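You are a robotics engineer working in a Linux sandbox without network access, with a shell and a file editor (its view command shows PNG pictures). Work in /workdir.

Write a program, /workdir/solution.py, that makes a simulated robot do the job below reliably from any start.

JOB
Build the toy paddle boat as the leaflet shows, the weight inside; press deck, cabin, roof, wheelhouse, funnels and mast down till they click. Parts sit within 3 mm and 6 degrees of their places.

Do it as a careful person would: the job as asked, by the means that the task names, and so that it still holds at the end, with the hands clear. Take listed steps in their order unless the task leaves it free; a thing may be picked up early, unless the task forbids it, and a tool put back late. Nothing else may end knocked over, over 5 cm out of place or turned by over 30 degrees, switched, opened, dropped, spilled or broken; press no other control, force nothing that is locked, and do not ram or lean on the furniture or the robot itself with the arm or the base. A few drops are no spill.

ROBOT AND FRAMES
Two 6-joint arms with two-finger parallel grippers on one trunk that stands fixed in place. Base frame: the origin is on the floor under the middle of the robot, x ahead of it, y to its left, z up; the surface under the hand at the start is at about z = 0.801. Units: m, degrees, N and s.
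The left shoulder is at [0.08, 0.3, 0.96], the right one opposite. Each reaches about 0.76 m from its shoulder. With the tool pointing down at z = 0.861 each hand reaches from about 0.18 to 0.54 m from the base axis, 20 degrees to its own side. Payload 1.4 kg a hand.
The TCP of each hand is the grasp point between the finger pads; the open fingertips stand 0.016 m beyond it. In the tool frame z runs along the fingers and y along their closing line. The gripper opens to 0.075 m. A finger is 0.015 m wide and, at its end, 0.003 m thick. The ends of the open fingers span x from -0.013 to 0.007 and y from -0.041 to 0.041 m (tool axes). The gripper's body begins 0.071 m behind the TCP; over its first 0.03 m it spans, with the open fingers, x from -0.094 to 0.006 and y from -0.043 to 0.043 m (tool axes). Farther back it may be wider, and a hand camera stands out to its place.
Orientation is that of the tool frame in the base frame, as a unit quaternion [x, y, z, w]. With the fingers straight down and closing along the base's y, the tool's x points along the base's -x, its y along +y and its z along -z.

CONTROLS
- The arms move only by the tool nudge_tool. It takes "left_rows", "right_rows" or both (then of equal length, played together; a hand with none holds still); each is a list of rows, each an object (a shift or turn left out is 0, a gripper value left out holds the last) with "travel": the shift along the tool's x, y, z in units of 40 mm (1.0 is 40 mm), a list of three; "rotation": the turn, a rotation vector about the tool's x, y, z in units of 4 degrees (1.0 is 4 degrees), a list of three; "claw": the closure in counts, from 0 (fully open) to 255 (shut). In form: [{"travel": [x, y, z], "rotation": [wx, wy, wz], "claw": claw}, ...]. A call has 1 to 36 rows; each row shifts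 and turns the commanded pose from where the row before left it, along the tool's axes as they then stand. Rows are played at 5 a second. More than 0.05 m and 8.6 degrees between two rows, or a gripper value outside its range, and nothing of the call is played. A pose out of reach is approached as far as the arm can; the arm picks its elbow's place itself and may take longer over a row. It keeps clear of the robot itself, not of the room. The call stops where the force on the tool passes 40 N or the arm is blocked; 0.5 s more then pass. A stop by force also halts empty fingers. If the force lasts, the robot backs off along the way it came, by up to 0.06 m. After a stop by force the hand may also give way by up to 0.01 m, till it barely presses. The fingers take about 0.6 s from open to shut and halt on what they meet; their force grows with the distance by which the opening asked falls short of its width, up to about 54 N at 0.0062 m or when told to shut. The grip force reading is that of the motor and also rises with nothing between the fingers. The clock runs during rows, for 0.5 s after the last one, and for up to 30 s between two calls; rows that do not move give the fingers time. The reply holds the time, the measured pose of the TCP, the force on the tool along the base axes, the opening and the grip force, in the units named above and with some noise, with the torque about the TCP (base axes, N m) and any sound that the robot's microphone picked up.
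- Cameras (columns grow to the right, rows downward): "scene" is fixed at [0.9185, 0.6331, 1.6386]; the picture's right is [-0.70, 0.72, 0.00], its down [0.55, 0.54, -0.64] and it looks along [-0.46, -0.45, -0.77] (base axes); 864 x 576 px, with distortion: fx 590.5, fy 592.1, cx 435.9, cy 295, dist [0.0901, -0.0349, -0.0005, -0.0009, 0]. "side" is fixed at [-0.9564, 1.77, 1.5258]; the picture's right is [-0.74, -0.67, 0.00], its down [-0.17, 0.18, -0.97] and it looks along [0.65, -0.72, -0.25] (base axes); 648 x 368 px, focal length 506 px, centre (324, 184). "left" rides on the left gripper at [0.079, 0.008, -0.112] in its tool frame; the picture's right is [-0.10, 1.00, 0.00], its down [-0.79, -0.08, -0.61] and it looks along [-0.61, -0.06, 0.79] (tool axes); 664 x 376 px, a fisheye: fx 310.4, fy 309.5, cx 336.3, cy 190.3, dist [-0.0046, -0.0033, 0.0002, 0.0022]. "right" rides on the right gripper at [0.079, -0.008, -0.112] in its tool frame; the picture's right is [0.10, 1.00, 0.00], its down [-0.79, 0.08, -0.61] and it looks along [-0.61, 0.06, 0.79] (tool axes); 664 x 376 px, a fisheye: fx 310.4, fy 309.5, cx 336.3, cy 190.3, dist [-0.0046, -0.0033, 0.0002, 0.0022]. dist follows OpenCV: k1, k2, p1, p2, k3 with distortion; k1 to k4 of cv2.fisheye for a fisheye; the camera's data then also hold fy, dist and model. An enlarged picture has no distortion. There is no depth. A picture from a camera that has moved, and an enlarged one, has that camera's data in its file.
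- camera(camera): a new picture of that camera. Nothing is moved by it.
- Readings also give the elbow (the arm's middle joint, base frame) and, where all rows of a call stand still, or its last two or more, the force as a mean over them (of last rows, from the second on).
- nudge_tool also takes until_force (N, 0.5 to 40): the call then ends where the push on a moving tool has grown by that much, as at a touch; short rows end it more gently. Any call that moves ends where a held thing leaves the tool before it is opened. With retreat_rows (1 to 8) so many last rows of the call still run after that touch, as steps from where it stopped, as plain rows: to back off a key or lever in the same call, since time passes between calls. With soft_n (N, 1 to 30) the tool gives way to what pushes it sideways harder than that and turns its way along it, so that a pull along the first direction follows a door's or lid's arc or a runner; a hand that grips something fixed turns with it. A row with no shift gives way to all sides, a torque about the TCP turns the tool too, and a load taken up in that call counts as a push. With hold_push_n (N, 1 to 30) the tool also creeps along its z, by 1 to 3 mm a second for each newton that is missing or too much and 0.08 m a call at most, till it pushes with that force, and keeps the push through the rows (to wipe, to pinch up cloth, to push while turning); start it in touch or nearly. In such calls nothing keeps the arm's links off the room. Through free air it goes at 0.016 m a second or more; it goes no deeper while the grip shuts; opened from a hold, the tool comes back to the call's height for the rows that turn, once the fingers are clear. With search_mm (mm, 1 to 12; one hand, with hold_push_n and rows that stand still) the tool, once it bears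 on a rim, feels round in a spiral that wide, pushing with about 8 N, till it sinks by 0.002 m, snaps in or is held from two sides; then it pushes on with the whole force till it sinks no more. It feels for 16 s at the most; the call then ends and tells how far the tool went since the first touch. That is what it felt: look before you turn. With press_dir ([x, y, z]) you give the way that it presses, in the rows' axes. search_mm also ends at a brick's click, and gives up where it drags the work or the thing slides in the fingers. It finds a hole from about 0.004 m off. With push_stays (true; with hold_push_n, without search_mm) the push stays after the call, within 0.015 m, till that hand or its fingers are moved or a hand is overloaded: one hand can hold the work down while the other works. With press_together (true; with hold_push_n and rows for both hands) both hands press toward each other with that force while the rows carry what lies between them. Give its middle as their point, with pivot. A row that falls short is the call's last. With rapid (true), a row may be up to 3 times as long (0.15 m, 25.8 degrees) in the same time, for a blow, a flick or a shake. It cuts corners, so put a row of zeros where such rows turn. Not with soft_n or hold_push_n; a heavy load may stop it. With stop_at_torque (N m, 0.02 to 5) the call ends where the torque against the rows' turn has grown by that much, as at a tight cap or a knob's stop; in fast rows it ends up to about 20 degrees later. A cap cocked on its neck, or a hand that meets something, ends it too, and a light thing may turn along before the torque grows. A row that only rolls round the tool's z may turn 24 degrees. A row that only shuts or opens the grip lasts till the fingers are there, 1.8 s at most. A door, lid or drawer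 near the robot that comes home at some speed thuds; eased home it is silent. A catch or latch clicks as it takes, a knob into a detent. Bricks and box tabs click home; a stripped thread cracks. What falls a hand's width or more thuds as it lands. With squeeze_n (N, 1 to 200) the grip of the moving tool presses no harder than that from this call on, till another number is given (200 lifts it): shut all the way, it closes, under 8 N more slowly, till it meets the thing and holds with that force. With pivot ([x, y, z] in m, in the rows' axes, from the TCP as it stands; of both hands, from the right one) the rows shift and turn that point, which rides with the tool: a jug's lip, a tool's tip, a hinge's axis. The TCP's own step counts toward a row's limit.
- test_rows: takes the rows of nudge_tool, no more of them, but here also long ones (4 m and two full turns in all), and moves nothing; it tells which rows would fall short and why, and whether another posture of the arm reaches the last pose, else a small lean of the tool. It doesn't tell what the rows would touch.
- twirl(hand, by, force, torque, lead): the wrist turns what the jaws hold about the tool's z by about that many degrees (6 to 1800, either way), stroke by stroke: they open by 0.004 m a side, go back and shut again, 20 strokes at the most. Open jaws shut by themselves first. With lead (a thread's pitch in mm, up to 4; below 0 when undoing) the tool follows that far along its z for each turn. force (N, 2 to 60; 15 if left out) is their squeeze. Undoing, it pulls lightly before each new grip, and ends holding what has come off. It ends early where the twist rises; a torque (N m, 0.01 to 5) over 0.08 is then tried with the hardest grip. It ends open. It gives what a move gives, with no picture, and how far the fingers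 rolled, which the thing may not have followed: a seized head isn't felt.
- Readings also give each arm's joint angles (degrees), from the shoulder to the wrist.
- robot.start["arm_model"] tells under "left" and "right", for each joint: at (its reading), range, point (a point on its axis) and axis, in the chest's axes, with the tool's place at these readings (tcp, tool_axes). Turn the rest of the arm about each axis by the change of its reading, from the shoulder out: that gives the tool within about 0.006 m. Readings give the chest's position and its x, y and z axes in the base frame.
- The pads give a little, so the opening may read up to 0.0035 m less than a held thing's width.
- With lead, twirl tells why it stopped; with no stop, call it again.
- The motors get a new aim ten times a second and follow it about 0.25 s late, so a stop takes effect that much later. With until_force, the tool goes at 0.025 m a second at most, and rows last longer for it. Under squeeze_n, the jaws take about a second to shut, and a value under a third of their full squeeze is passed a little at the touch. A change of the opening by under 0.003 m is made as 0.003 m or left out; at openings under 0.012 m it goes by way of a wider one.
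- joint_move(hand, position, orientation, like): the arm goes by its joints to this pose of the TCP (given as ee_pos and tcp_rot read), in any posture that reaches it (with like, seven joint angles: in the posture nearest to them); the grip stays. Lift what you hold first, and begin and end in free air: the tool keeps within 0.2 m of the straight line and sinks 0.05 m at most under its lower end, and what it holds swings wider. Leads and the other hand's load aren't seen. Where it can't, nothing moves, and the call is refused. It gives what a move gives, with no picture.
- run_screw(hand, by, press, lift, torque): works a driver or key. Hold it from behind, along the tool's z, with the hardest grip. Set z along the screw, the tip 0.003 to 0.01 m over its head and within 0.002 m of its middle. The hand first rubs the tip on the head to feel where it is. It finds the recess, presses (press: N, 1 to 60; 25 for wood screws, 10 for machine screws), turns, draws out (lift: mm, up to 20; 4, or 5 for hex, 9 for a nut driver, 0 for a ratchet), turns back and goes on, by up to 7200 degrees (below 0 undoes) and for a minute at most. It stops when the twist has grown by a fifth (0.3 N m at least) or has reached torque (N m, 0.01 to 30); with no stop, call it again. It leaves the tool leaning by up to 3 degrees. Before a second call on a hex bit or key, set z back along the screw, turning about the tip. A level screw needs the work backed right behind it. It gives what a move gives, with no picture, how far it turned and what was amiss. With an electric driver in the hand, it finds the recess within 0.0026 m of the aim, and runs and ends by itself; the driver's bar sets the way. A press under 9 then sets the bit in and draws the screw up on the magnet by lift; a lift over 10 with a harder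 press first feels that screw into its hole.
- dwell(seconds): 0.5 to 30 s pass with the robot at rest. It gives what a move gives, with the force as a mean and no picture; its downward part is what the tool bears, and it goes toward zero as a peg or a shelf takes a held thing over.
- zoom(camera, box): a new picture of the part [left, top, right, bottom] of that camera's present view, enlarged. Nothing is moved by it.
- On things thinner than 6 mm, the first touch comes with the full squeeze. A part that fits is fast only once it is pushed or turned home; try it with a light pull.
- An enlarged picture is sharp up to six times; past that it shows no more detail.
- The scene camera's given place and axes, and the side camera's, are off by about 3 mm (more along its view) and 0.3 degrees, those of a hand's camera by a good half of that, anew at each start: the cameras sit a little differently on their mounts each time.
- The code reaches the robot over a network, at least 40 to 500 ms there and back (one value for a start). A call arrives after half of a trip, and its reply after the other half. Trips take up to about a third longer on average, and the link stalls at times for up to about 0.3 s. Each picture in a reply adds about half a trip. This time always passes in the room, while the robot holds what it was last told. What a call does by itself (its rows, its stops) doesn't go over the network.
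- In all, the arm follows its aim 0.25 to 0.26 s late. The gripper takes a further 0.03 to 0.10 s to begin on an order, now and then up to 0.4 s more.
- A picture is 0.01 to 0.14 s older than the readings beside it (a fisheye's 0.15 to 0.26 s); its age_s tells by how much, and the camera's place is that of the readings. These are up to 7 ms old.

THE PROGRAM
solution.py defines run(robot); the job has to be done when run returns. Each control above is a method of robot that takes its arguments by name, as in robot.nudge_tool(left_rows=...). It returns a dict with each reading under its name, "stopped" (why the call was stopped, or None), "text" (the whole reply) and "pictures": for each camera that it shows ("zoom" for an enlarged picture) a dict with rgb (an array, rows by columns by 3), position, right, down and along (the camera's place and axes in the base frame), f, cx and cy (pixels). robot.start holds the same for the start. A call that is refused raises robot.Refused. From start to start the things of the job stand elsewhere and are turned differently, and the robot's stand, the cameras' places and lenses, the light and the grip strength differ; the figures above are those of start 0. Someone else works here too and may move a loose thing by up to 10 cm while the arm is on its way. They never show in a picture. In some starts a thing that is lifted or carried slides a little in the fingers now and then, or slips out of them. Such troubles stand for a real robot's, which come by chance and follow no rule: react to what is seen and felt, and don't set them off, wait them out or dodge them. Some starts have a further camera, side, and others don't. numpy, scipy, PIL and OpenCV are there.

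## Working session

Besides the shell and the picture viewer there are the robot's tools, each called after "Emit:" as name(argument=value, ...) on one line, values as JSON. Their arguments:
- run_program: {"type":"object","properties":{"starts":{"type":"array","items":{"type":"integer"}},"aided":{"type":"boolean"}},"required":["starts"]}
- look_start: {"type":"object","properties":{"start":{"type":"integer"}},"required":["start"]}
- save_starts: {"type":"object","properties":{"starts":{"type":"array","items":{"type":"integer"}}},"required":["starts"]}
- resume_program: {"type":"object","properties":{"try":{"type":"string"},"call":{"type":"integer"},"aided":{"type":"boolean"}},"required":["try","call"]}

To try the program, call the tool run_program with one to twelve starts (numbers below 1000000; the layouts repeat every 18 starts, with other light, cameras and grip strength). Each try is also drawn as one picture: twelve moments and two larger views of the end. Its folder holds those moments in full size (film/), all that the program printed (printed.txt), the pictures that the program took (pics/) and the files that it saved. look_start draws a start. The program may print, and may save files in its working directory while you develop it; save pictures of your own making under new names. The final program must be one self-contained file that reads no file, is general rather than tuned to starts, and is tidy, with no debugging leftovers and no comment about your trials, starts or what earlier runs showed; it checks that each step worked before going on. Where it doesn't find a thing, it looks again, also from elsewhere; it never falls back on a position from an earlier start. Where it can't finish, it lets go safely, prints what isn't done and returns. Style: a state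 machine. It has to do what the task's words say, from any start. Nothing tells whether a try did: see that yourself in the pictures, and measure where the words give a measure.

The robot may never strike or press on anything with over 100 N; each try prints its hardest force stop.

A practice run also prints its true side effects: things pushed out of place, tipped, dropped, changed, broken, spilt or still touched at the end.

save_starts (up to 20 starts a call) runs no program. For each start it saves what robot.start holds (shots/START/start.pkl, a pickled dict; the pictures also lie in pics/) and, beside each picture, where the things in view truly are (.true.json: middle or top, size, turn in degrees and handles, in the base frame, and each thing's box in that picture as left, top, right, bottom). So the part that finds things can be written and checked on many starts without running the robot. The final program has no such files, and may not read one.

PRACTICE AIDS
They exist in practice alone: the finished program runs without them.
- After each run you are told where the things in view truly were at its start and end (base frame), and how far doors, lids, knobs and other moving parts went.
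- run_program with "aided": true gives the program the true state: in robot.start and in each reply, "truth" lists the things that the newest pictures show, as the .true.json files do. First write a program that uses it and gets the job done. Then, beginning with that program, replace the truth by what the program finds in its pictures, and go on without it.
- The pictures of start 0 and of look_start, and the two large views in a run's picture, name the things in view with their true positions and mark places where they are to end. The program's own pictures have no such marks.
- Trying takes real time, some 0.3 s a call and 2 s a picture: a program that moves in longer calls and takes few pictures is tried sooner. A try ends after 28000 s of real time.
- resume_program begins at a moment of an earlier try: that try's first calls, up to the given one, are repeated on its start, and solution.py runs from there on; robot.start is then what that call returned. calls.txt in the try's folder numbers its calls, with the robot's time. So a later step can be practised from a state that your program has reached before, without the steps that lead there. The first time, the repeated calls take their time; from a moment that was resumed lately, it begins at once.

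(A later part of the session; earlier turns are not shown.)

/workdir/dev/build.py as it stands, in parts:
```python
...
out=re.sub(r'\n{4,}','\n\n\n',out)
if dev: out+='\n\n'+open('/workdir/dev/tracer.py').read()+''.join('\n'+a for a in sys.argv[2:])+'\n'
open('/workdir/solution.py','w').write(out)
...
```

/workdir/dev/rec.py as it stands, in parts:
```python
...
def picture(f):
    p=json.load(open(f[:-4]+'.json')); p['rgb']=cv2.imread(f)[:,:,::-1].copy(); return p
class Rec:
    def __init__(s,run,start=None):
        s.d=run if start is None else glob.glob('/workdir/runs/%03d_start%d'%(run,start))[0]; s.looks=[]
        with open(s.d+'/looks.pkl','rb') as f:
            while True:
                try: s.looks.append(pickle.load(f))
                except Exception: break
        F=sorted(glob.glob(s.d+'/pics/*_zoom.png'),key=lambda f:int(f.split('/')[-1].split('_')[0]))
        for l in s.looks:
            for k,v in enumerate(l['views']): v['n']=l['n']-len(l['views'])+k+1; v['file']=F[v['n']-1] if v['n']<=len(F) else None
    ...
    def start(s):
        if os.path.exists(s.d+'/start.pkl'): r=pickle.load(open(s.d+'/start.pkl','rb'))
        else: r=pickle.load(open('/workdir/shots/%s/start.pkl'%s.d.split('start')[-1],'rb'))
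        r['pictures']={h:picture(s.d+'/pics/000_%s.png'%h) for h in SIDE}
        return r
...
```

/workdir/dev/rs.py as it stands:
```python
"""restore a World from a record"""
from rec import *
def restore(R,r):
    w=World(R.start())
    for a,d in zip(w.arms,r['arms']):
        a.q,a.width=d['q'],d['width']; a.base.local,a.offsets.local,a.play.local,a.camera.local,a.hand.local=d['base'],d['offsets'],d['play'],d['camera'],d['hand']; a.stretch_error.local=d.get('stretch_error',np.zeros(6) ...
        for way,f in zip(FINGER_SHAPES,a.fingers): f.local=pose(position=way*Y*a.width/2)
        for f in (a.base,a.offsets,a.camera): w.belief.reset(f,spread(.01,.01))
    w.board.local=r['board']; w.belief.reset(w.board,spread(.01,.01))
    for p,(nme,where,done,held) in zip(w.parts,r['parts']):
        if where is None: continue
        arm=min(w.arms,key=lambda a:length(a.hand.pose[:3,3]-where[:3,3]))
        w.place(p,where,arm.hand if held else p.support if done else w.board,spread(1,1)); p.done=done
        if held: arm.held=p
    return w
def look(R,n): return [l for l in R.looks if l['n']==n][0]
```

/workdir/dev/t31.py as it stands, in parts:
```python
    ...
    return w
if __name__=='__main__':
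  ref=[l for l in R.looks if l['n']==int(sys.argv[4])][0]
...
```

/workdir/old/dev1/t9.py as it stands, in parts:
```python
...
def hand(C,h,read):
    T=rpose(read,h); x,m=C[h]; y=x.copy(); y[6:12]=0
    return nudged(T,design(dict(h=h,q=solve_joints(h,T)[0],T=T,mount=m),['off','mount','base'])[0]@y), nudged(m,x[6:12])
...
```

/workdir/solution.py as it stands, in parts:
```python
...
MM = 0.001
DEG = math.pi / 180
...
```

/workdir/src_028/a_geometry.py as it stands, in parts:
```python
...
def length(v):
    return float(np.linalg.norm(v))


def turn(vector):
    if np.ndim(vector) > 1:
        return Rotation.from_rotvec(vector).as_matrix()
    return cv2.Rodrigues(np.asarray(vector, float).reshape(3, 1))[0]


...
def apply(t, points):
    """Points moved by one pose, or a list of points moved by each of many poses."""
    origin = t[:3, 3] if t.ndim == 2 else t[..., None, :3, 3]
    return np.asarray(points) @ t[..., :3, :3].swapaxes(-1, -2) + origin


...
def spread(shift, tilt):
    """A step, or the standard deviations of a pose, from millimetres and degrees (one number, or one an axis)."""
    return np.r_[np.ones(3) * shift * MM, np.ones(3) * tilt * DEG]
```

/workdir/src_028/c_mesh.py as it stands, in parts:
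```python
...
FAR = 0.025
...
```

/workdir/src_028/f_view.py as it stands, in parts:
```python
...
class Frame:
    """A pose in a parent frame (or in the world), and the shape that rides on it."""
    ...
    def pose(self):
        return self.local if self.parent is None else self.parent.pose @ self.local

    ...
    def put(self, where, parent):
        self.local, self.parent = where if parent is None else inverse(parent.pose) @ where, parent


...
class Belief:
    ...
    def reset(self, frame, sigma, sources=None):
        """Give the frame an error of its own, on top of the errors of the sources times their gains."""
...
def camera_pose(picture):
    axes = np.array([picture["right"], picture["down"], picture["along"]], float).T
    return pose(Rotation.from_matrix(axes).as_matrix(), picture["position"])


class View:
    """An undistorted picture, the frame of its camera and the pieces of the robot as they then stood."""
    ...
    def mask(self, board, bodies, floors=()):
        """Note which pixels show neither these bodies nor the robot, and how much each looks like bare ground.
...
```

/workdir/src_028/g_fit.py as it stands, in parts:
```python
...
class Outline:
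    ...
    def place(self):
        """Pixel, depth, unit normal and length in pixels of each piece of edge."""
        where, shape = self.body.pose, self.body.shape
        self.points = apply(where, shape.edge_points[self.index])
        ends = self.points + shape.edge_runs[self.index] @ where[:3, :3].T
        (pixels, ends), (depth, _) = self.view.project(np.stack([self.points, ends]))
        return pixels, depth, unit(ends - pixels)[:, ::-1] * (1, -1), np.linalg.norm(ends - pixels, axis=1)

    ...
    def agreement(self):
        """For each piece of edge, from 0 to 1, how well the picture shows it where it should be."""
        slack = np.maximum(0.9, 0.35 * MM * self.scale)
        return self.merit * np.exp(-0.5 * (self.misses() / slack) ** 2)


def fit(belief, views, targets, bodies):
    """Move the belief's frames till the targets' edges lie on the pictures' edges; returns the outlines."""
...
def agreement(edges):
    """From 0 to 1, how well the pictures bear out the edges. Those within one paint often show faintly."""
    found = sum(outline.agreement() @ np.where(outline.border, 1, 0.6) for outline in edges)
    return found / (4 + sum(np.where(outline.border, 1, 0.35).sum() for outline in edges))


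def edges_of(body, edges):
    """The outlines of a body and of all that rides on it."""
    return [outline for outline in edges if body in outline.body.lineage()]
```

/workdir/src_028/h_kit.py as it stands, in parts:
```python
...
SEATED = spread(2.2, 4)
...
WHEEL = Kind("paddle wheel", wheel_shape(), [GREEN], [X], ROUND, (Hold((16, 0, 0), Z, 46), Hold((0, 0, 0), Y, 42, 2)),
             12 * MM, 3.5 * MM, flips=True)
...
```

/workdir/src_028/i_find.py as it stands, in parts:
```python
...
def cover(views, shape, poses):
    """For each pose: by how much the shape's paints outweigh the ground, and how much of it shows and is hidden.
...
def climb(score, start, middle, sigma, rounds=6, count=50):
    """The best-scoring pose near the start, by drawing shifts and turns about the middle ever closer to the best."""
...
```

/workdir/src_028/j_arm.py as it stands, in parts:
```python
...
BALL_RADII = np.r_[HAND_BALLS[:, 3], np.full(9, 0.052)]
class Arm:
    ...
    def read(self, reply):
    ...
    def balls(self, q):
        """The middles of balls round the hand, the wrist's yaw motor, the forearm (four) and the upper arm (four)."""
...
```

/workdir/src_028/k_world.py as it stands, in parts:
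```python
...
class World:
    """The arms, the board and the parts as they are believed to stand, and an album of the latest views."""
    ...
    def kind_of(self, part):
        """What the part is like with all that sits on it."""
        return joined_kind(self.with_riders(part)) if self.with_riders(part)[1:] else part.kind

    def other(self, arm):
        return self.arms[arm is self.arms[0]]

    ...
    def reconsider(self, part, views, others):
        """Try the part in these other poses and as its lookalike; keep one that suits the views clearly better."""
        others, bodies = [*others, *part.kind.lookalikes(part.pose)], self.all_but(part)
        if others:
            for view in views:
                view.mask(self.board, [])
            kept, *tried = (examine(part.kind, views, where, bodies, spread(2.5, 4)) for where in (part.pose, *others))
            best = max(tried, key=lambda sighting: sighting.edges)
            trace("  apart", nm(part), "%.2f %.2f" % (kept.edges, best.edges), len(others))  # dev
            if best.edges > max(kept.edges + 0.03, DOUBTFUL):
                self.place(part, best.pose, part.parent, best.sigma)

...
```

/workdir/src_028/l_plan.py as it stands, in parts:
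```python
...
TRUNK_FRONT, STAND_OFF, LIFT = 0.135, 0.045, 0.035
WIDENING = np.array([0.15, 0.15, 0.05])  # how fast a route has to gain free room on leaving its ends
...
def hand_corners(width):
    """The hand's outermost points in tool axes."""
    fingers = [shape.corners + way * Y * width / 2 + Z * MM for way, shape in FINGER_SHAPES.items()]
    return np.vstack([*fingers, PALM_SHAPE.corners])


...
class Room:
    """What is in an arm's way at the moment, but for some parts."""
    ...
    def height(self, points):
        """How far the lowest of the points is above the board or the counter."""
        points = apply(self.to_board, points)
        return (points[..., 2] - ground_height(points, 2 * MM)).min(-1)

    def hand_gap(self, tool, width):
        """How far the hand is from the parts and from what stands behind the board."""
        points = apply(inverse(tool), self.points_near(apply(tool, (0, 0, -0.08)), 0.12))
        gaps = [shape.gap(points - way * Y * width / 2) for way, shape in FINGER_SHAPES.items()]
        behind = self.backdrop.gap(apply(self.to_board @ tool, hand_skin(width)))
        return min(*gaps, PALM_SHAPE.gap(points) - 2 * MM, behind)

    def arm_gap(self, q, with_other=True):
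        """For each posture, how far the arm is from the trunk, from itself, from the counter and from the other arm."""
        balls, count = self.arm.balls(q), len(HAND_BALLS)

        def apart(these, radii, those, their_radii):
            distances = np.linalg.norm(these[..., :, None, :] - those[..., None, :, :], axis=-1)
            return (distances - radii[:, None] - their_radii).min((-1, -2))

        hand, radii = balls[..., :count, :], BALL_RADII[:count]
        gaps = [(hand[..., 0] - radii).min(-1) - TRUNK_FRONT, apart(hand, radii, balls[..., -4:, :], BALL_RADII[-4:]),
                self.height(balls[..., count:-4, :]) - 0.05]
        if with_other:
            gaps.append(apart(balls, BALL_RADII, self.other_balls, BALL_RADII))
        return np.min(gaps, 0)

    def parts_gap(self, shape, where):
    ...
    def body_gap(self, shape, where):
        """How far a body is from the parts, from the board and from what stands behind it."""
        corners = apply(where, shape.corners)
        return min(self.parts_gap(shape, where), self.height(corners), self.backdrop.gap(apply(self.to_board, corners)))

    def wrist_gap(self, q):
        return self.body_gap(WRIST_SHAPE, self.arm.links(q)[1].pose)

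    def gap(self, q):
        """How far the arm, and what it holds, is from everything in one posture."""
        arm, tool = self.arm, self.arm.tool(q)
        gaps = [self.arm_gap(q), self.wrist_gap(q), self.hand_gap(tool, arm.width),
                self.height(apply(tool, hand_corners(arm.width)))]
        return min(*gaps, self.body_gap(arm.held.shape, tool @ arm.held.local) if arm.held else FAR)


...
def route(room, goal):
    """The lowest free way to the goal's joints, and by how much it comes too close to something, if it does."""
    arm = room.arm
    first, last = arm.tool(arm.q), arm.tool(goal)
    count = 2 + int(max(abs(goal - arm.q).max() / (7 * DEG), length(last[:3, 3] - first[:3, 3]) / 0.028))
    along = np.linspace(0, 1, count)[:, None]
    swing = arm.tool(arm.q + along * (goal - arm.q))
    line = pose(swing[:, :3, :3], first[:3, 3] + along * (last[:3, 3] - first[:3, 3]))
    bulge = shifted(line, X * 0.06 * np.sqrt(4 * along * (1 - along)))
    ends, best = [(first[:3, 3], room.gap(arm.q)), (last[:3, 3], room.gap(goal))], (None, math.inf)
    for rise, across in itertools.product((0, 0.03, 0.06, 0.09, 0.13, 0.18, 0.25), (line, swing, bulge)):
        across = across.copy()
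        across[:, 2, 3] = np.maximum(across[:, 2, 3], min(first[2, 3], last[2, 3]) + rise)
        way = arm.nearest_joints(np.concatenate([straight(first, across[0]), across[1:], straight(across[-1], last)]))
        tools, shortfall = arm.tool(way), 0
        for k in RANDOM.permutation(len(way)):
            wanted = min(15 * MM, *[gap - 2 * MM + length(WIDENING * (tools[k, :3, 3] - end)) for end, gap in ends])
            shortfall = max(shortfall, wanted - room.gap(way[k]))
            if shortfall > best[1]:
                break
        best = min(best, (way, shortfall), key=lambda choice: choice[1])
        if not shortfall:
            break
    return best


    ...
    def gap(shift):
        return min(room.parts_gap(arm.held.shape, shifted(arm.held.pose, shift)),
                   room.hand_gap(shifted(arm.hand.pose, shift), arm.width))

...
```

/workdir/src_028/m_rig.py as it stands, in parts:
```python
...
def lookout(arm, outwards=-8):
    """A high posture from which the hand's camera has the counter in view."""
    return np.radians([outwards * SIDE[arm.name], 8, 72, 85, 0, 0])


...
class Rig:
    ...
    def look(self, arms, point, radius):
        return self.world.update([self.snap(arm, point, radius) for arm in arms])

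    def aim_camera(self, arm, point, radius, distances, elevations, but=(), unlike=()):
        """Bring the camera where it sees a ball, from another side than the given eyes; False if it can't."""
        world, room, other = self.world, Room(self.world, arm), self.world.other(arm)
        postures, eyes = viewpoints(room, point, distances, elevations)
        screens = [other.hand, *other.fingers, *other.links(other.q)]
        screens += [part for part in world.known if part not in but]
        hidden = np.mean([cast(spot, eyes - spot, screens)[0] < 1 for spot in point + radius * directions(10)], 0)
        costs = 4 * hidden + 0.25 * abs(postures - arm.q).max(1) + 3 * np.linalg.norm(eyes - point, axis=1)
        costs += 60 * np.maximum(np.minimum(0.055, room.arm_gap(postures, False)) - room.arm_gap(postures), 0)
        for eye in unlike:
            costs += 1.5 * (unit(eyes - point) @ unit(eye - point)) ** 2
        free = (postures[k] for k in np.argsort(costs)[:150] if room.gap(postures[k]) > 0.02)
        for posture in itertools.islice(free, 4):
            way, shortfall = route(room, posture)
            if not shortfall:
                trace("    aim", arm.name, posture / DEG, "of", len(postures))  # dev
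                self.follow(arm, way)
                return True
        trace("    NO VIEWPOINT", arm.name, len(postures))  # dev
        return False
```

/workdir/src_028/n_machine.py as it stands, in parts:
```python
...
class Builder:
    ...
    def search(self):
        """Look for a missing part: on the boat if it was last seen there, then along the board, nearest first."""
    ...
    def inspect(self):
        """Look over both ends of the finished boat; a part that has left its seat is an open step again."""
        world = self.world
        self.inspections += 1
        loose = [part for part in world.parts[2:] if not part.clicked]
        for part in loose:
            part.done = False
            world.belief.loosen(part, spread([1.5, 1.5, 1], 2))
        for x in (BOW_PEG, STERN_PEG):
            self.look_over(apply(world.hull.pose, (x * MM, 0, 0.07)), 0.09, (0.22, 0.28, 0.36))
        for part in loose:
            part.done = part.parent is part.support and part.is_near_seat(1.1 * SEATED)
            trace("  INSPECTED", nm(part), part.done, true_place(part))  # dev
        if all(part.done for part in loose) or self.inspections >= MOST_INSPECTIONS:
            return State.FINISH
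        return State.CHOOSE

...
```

```bash
cd /workdir
cat > /tmp/e.py <<'E'
import sys; sys.path.insert(0,'/workdir/dev'); from ed import *
sub('l_plan.py','''    def arm_gap(self, q, with_other=True):
        """For each posture, how far''','''    def arm_gaps(self, q):
        """For each posture, how far''',
'''        gaps = [(hand[..., 0] - radii).min(-1) - TRUNK_FRONT, apart(hand, radii, balls[..., -4:, :], BALL_RADII[-4:]),
                self.height(balls[..., count:-4, :]) - 0.05]
        if with_other:
            gaps.append(apart(balls, BALL_RADII, self.other_balls, BALL_RADII))
        return np.min(gaps, 0)
''','''        return [(hand[..., 0] - radii).min(-1) - TRUNK_FRONT, apart(hand, radii, balls[..., -4:, :], BALL_RADII[-4:]),
                self.height(balls[..., count:-4, :]) - 0.05, apart(balls, BALL_RADII, self.other_balls, BALL_RADII)]

    def arm_gap(self, q, with_other=True):
        return np.min(self.arm_gaps(q)[:4 if with_other else 3], 0)
''',
'''    def gap(self, q):
        """How far the arm, and what it holds, is from everything in one posture."""
        arm, tool = self.arm, self.arm.tool(q)
        gaps = [self.arm_gap(q), self.wrist_gap(q), self.hand_gap(tool, arm.width),
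                self.height(apply(tool, hand_corners(arm.width)))]
        return min(*gaps, self.body_gap(arm.held.shape, tool @ arm.held.local) if arm.held else FAR)
''','''    def gaps(self, q):
        """Every clearance of the arm, the hand and what it holds, in one posture."""
        arm, tool = self.arm, self.arm.tool(q)
        return np.array([*self.arm_gaps(q), self.wrist_gap(q), self.hand_gap(tool, arm.width),
                         self.height(apply(tool, hand_corners(arm.width))),
                         self.body_gap(arm.held.shape, tool @ arm.held.local) if arm.held else FAR])
''',
'''    """The lowest free way to the goal's joints, and by how much it comes too close to something, if it does."""
''','''    """The lowest free way to the goal's joints, and by how much it comes too close to something, if it does.

    A clearance may be small only near an end at which that same clearance is small.
    """
''',
'room.gap(arm.q)), (last[:3, 3], room.gap(goal))]','room.gaps(arm.q)), (last[:3, 3], room.gaps(goal))]',
'''            wanted = min(15 * MM, *[gap - 2 * MM + length(WIDENING * (tools[k, :3, 3] - end)) for end, gap in ends])
            shortfall = max(shortfall, wanted - room.gap(way[k]))
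''','''            wanted = np.minimum(*[gaps - 2 * MM + length(WIDENING * (tools[k, :3, 3] - end)) for end, gaps in ends])
            shortfall = max(shortfall, *(np.minimum(wanted, 15 * MM) - room.gaps(way[k])))
''')
sub('m_rig.py','room.gap(postures[k]) > 0.02','room.gaps(postures[k]).min() > 0.02')
E
python /tmp/e.py; grep -n "room.gap(\|self.gap(" src/*.py; cat > dev/t51.py <<'E'
from rs import *
import re
class Old(Room):
    def gaps(s,q): return Room.gaps(s,q).min(keepdims=True)
def worst(room,way):
    arm=room.arm; P=np.vstack([arm.q,way]); P=np.vstack([P,(P[1:]+P[:-1])/2]); g=[room.hand_gap(arm.tool(q),arm.width) for q in P]
    return (min(g)-min(g[0],g[len(way)],15*MM))/MM, min(g)/MM
tot=0
for d in sorted(glob.glob('/workdir/runs/02[78]_*'))[int(sys.argv[1])::2]:
    R=Rec(d); L=open(d+'/out.txt').read().split('\n')
    for i,l in enumerate(L):
        if ' FETCH ' not in l: continue
        nxt=[x for x in L[i:i+4] if ' travel ' in x]; op=[x for x in L[i:i+2] if 'opening' in x]
        if not nxt: continue
        w=restore(R,look(R,int(l.split()[2][1:]))); arm=w.arms['right' in nxt[0]]
        if op: arm.width=float(op[0].split()[-1].strip('()'))*MM
        goal=np.radians(np.array(re.search(r'\[(.*)\]',nxt[0])[1].split(),float)); o=w.other(arm)
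        res=[]
        for K in (Old,Room):
            q0=o.q; room=K(w,arm); way,sf=route(room,goal); parked=sf>0
            if parked: o.q=lookout(o,30); room=K(w,arm); way,sf=route(room,goal); o.q=q0
            res.append((parked,sf/MM,*worst(room,way),len(way)))
        tot+=1
        if res[1][1]>2.5 or min(res[0][2],res[1][2])<-4: print(d[-11:],l.split()[2],l.split()[-1],np.array(res).round(1).tolist(),flush=True)
print(tot)
E
dev/both t51.py
```

```text
027_start74 p95 funnel [[0.0, 0.0, -11.4, 3.6, 13.0], [0.0, 0.0, 0.1, 15.1, 15.0]]
027_start80 p104 funnel [[0.0, 0.0, -15.9, -0.9, 13.0], [1.0, 0.0, 3.1, 18.1, 18.0]]
028_start88 p98 mast [[0.0, 0.0, -4.3, 6.9, 19.0], [0.0, 0.0, 0.0, 11.2, 21.0]]
028_start90 p81 wheelho [[0.0, 0.0, -11.1, 3.9, 12.0], [0.0, 0.0, 1.9, 16.9, 15.0]]
028_start90 p133 mast [[1.0, 0.0, -4.7, 7.2, 19.0], [1.0, 0.0, -4.7, 7.2, 19.0]]
152
027_start81 p125 flag [[0.0, 0.0, -16.8, -5.9, 13.0], [1.0, 0.0, 0.0, 10.9, 24.0]]
027_start85 p109 flag [[0.0, 0.0, -12.7, -5.9, 11.0], [0.0, 0.0, -0.1, 6.8, 17.0]]
028_start89 p114 flag [[0.0, 0.0, -12.4, -2.9, 21.0], [1.0, 0.0, 0.0, 9.5, 32.0]]
028_start95 p80 funnel [[0.0, 0.0, -10.6, 4.4, 34.0], [1.0, 1.0, 4.0, 19.0, 35.0]]
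028_start95 p90 funnel [[1.0, 0.0, -10.3, 4.7, 29.0], [1.0, 1.0, 0.2, 15.2, 33.0]]
146
```

```bash
cd /workdir; python - <<'E'
import glob,re,numpy as np
np.set_printoptions(precision=1,suppress=True,linewidth=200)
C={};W=[]
vec=lambda l:np.array(re.search(r'\[([^\]]*)\]',l)[1].split(),float)
for f in sorted(glob.glob('runs/02[1-8]_*/out.txt')):
    ab=dn=None
    for l in open(f):
        if ' above ' in l: ab=vec(l)
        if ' down ' in l: dn=vec(l)
        if ' PLAN ' in l: pl=l
        if 'CHECKED' in l:
            k=l.split()[4]; v=vec(l); C.setdefault(k,[]).append(v)
            if k=='wheel': W.append((ab[1],dn[1],v[1],f[5:16],' '.join(pl.split()[5:15])))
for k in ('weight','ring','wheel','flag'):
    A=np.array(C[k]); d=np.linalg.norm(A/[2.2,2.2,2.2,4,4,4 if k!='ring' else 1e9],axis=1)
    print(k,len(A),'sd',1.48*np.median(abs(A),0),'dist pct50/80/90/97',np.percentile(d,[50,80,90,97]).round(2).tolist())
A=np.array([w[:3] for w in W]); print(A.std(0),np.corrcoef(A.T)[2].round(2).tolist())
for w in W:
    if abs(w[2])>1.5: print(np.array(w[:3]),*w[3:])
E
grep -n "^WHEEL\b" -A4 src/h_kit.py; grep -n "def distance" -A8 src/h_kit.py; grep -n "def wheel_shape" -A10 src/d_shapes.py
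```

```text
weight 84 sd [0.4 0.5 0.1 0.1 0.3 0.3] dist pct50/80/90/97 [0.26, 0.32, 0.36, 0.39]
ring 79 sd [0.6 0.6 0.9 0.3 0.3 1. ] dist pct50/80/90/97 [0.43, 0.48, 0.52, 0.55]
wheel 83 sd [0.7 0.4 0.1 0.3 0.1 0.1] dist pct50/80/90/97 [0.35, 0.53, 0.66, 0.92]
flag 79 sd [0.4 0.4 0.1 0.4 0.4 0.6] dist pct50/80/90/97 [0.36, 0.48, 0.72, 0.98]
[0.7 0.5 0.4] [0.19, 0.45, 1.0]
88:WHEEL = Kind("paddle wheel", wheel_shape(), [GREEN], [X], ROUND, (Hold((16, 0, 0), Z, 46), Hold((0, 0, 0), Y, 42, 2)),
89-             12 * MM, 3.5 * MM, flips=True)
90-CABIN = Kind("cabin", cabin_shape(), [WHITE], [Z, -Z, Y, X], 2,
91-             (Hold((0, 0, 24), Y, 48), Hold((33.4, 0, 24), X, 5.2, 1), Hold((0, 21.4, 24), Y, 5.2, 1),
92-              Hold((0, 21.4, 17), Z, 34, 1)),
71:    def distance(self, where, other, tolerance):
72-        """By how many times the tolerance a part in one pose is shifted or turned from a part in the other."""
73-        middle = pose(position=self.shape.centre)
74-        step = difference(self.nearest(where, other) @ middle, other @ middle) / tolerance
75-        return max(length(step[:3]), length(step[3:]))
76-
77-
78-ROUND, TWIST = 24, 7 * DEG
79-SEATED = spread(2.2, 4)
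65:def wheel_shape():
66-    """The wheel lies about its own origin, with the axle along z."""
67-    inside, outside = 20.1, 23.0
68-    half = [prism(circle(21.8, sides=32), inside, outside, GREEN), peg((0, 0), 3.0, outside, 36.9, 0.4, GREEN)]
69-    paddles = prism(circle(19, sides=16), -inside, inside, GREEN)
70-    return Shape(*half, *[moved(solid, (180, 0, 0)) for solid in half], fillers=[paddles])
71-
72-
73-def cabin_shape():
74-    outer, inner = rectangle(36, 24, 4.8), np.repeat(rectangle(30.8, 18.8), 5, axis=0)
75-    outside = [level(outer, z) for z in (0, 1, 7, CABIN_TOP)]
```

```bash
cd /workdir; python - <<'E'
import cv2,glob,numpy as np
ims=[]
for d in ('029_start105','030_start109','030_start112'):
    F=sorted(glob.glob('runs/%s/pics/*_zoom.png'%d),key=lambda f:int(f.split('/')[-1].split('_')[0]))
    ims.append(cv2.resize(cv2.imread(F[-1]),(500,500),interpolation=cv2.INTER_AREA))
cv2.imwrite('v/a.png',np.hstack(ims))
E
cat > dev/t52.py <<'E'
"""wheel offset from the last picture of a clean run: t52.py dir x y z yaw"""
from rs import *
def measure(d,x,y,z,yaw):
    d='/workdir/runs/'+d+'/'; F=sorted(glob.glob(d+'pics/*_zoom.png'),key=lambda f:int(f.split('/')[-1].split('_')[0]))
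    w=World(Rec(28,95).start()); p=picture(F[-1]); cam=Frame(camera_pose(p)); w.belief.reset(cam,spread(.01,.01))
    for q in w.parts[1:]: q.local,q.parent=q.seat,q.support; w.belief.reset(q,spread(.3,.3))
    H=pose(turn(Z*yaw*DEG),np.array([x,y,z])*MM)@pose(position=-w.hull.shape.centre); w.board.local=pose(position=H[:3,3]); w.belief.reset(w.board,spread(.01,.01))
    v=View(p,np.ones(3,np.float32),cam,[]); v.mask(w.board,[]); w.hull.put(H,w.board); K=w.kind_of(w.hull); best=None
    for k in range(6):
        T,_=climb(lambda P:(lambda g,s,h:g/np.sqrt(s+h))(*cover([v],K.shape,P)),H,K.shape.centre,spread(12,3),10,80)
        for q in w.parts[1:]: q.local=q.seat; w.belief.reset(q,spread(2,.5) if q.kind is WHEEL else spread(.3,.3))
        for sg in (spread(6,4),spread(2,2)):
            w.place(w.hull,T,w.board,sg); e=fit(w.belief,[v],w.parts,w.parts); T=w.hull.pose
        W=w.parts[4]; r=(agreement(e),agreement(edges_of(W,e)),(W.local-W.seat)[:3,3]/MM)
        if best is None or r[0]>best[0]: best=r
    print(d[-13:],'%.2f %.2f'%best[:2],best[2])
if __name__=='__main__':
    for a in sys.argv[1:]: a=a.split(','); measure(a[0],*map(float,a[1:]))
E
cd dev; timeout 300 python t52.py 029_start105,410,-47,828,85 030_start109,457,-51,834,-95 030_start112,412,-39,830,-88 029_start101,470,-94,828,-90
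```

```text
029_start105/ 0.57 0.77 [ 0.68  1.65 -0.35]
030_start109/ 0.58 0.86 [-0.25 -1.04 -0.43]
030_start112/ 0.56 0.72 [ 0.09  1.36 -0.68]
029_start101/ 0.57 0.90 [ 0.04  1.6  -0.44]
```

View /workdir/v/a.png

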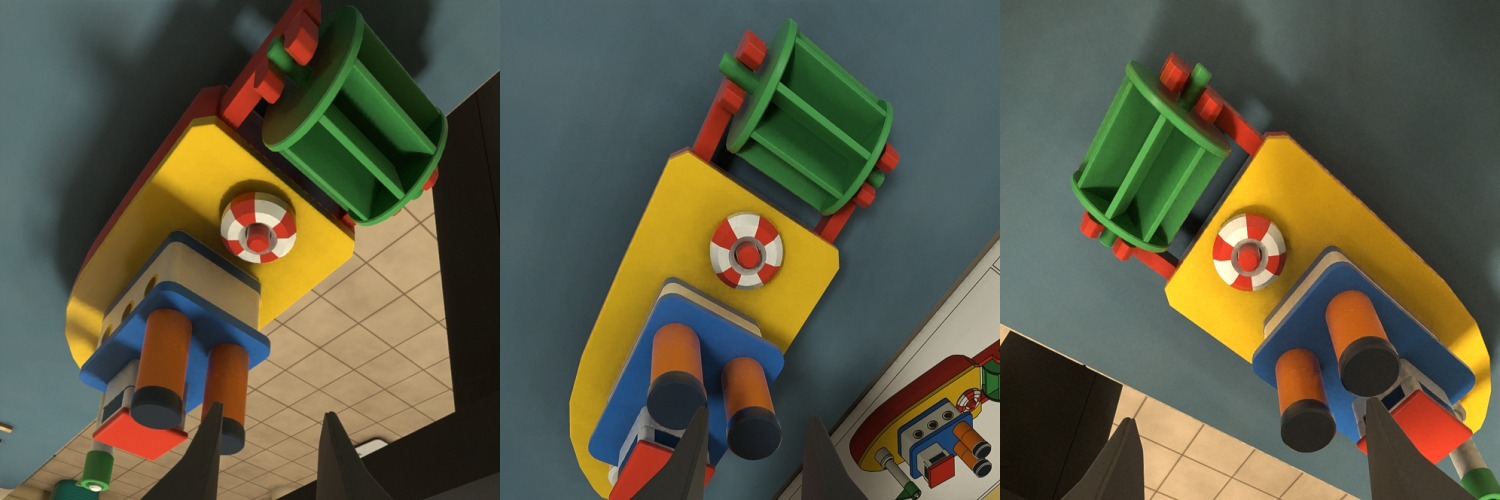

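```bash
cd /workdir; cat > /tmp/e.py <<'E'
import sys; sys.path.insert(0,'/workdir/dev'); from ed import *
sub('h_kit.py','SEATED = spread(2.2, 4)','SEATED, STILL_SEATED = spread(1.6, 4), spread(2.1, 4.4)')
sub('n_machine.py','1.1 * SEATED','STILL_SEATED')
E
python /tmp/e.py; grep -n SEATED src/*.py | cut -c1-150; python dev/build.py dev
```

```text
src/h_kit.py:79:SEATED, STILL_SEATED = spread(1.6, 4), spread(2.1, 4.4)
src/n_machine.py:308:        seated = self.world.knows(part) and agreement(edges) > LIKELY and part.is_near_seat(SEATED)
src/n_machine.py:345:            part.done = part.parent is part.support and part.is_near_seat(STILL_SEATED)
2675 lines
```

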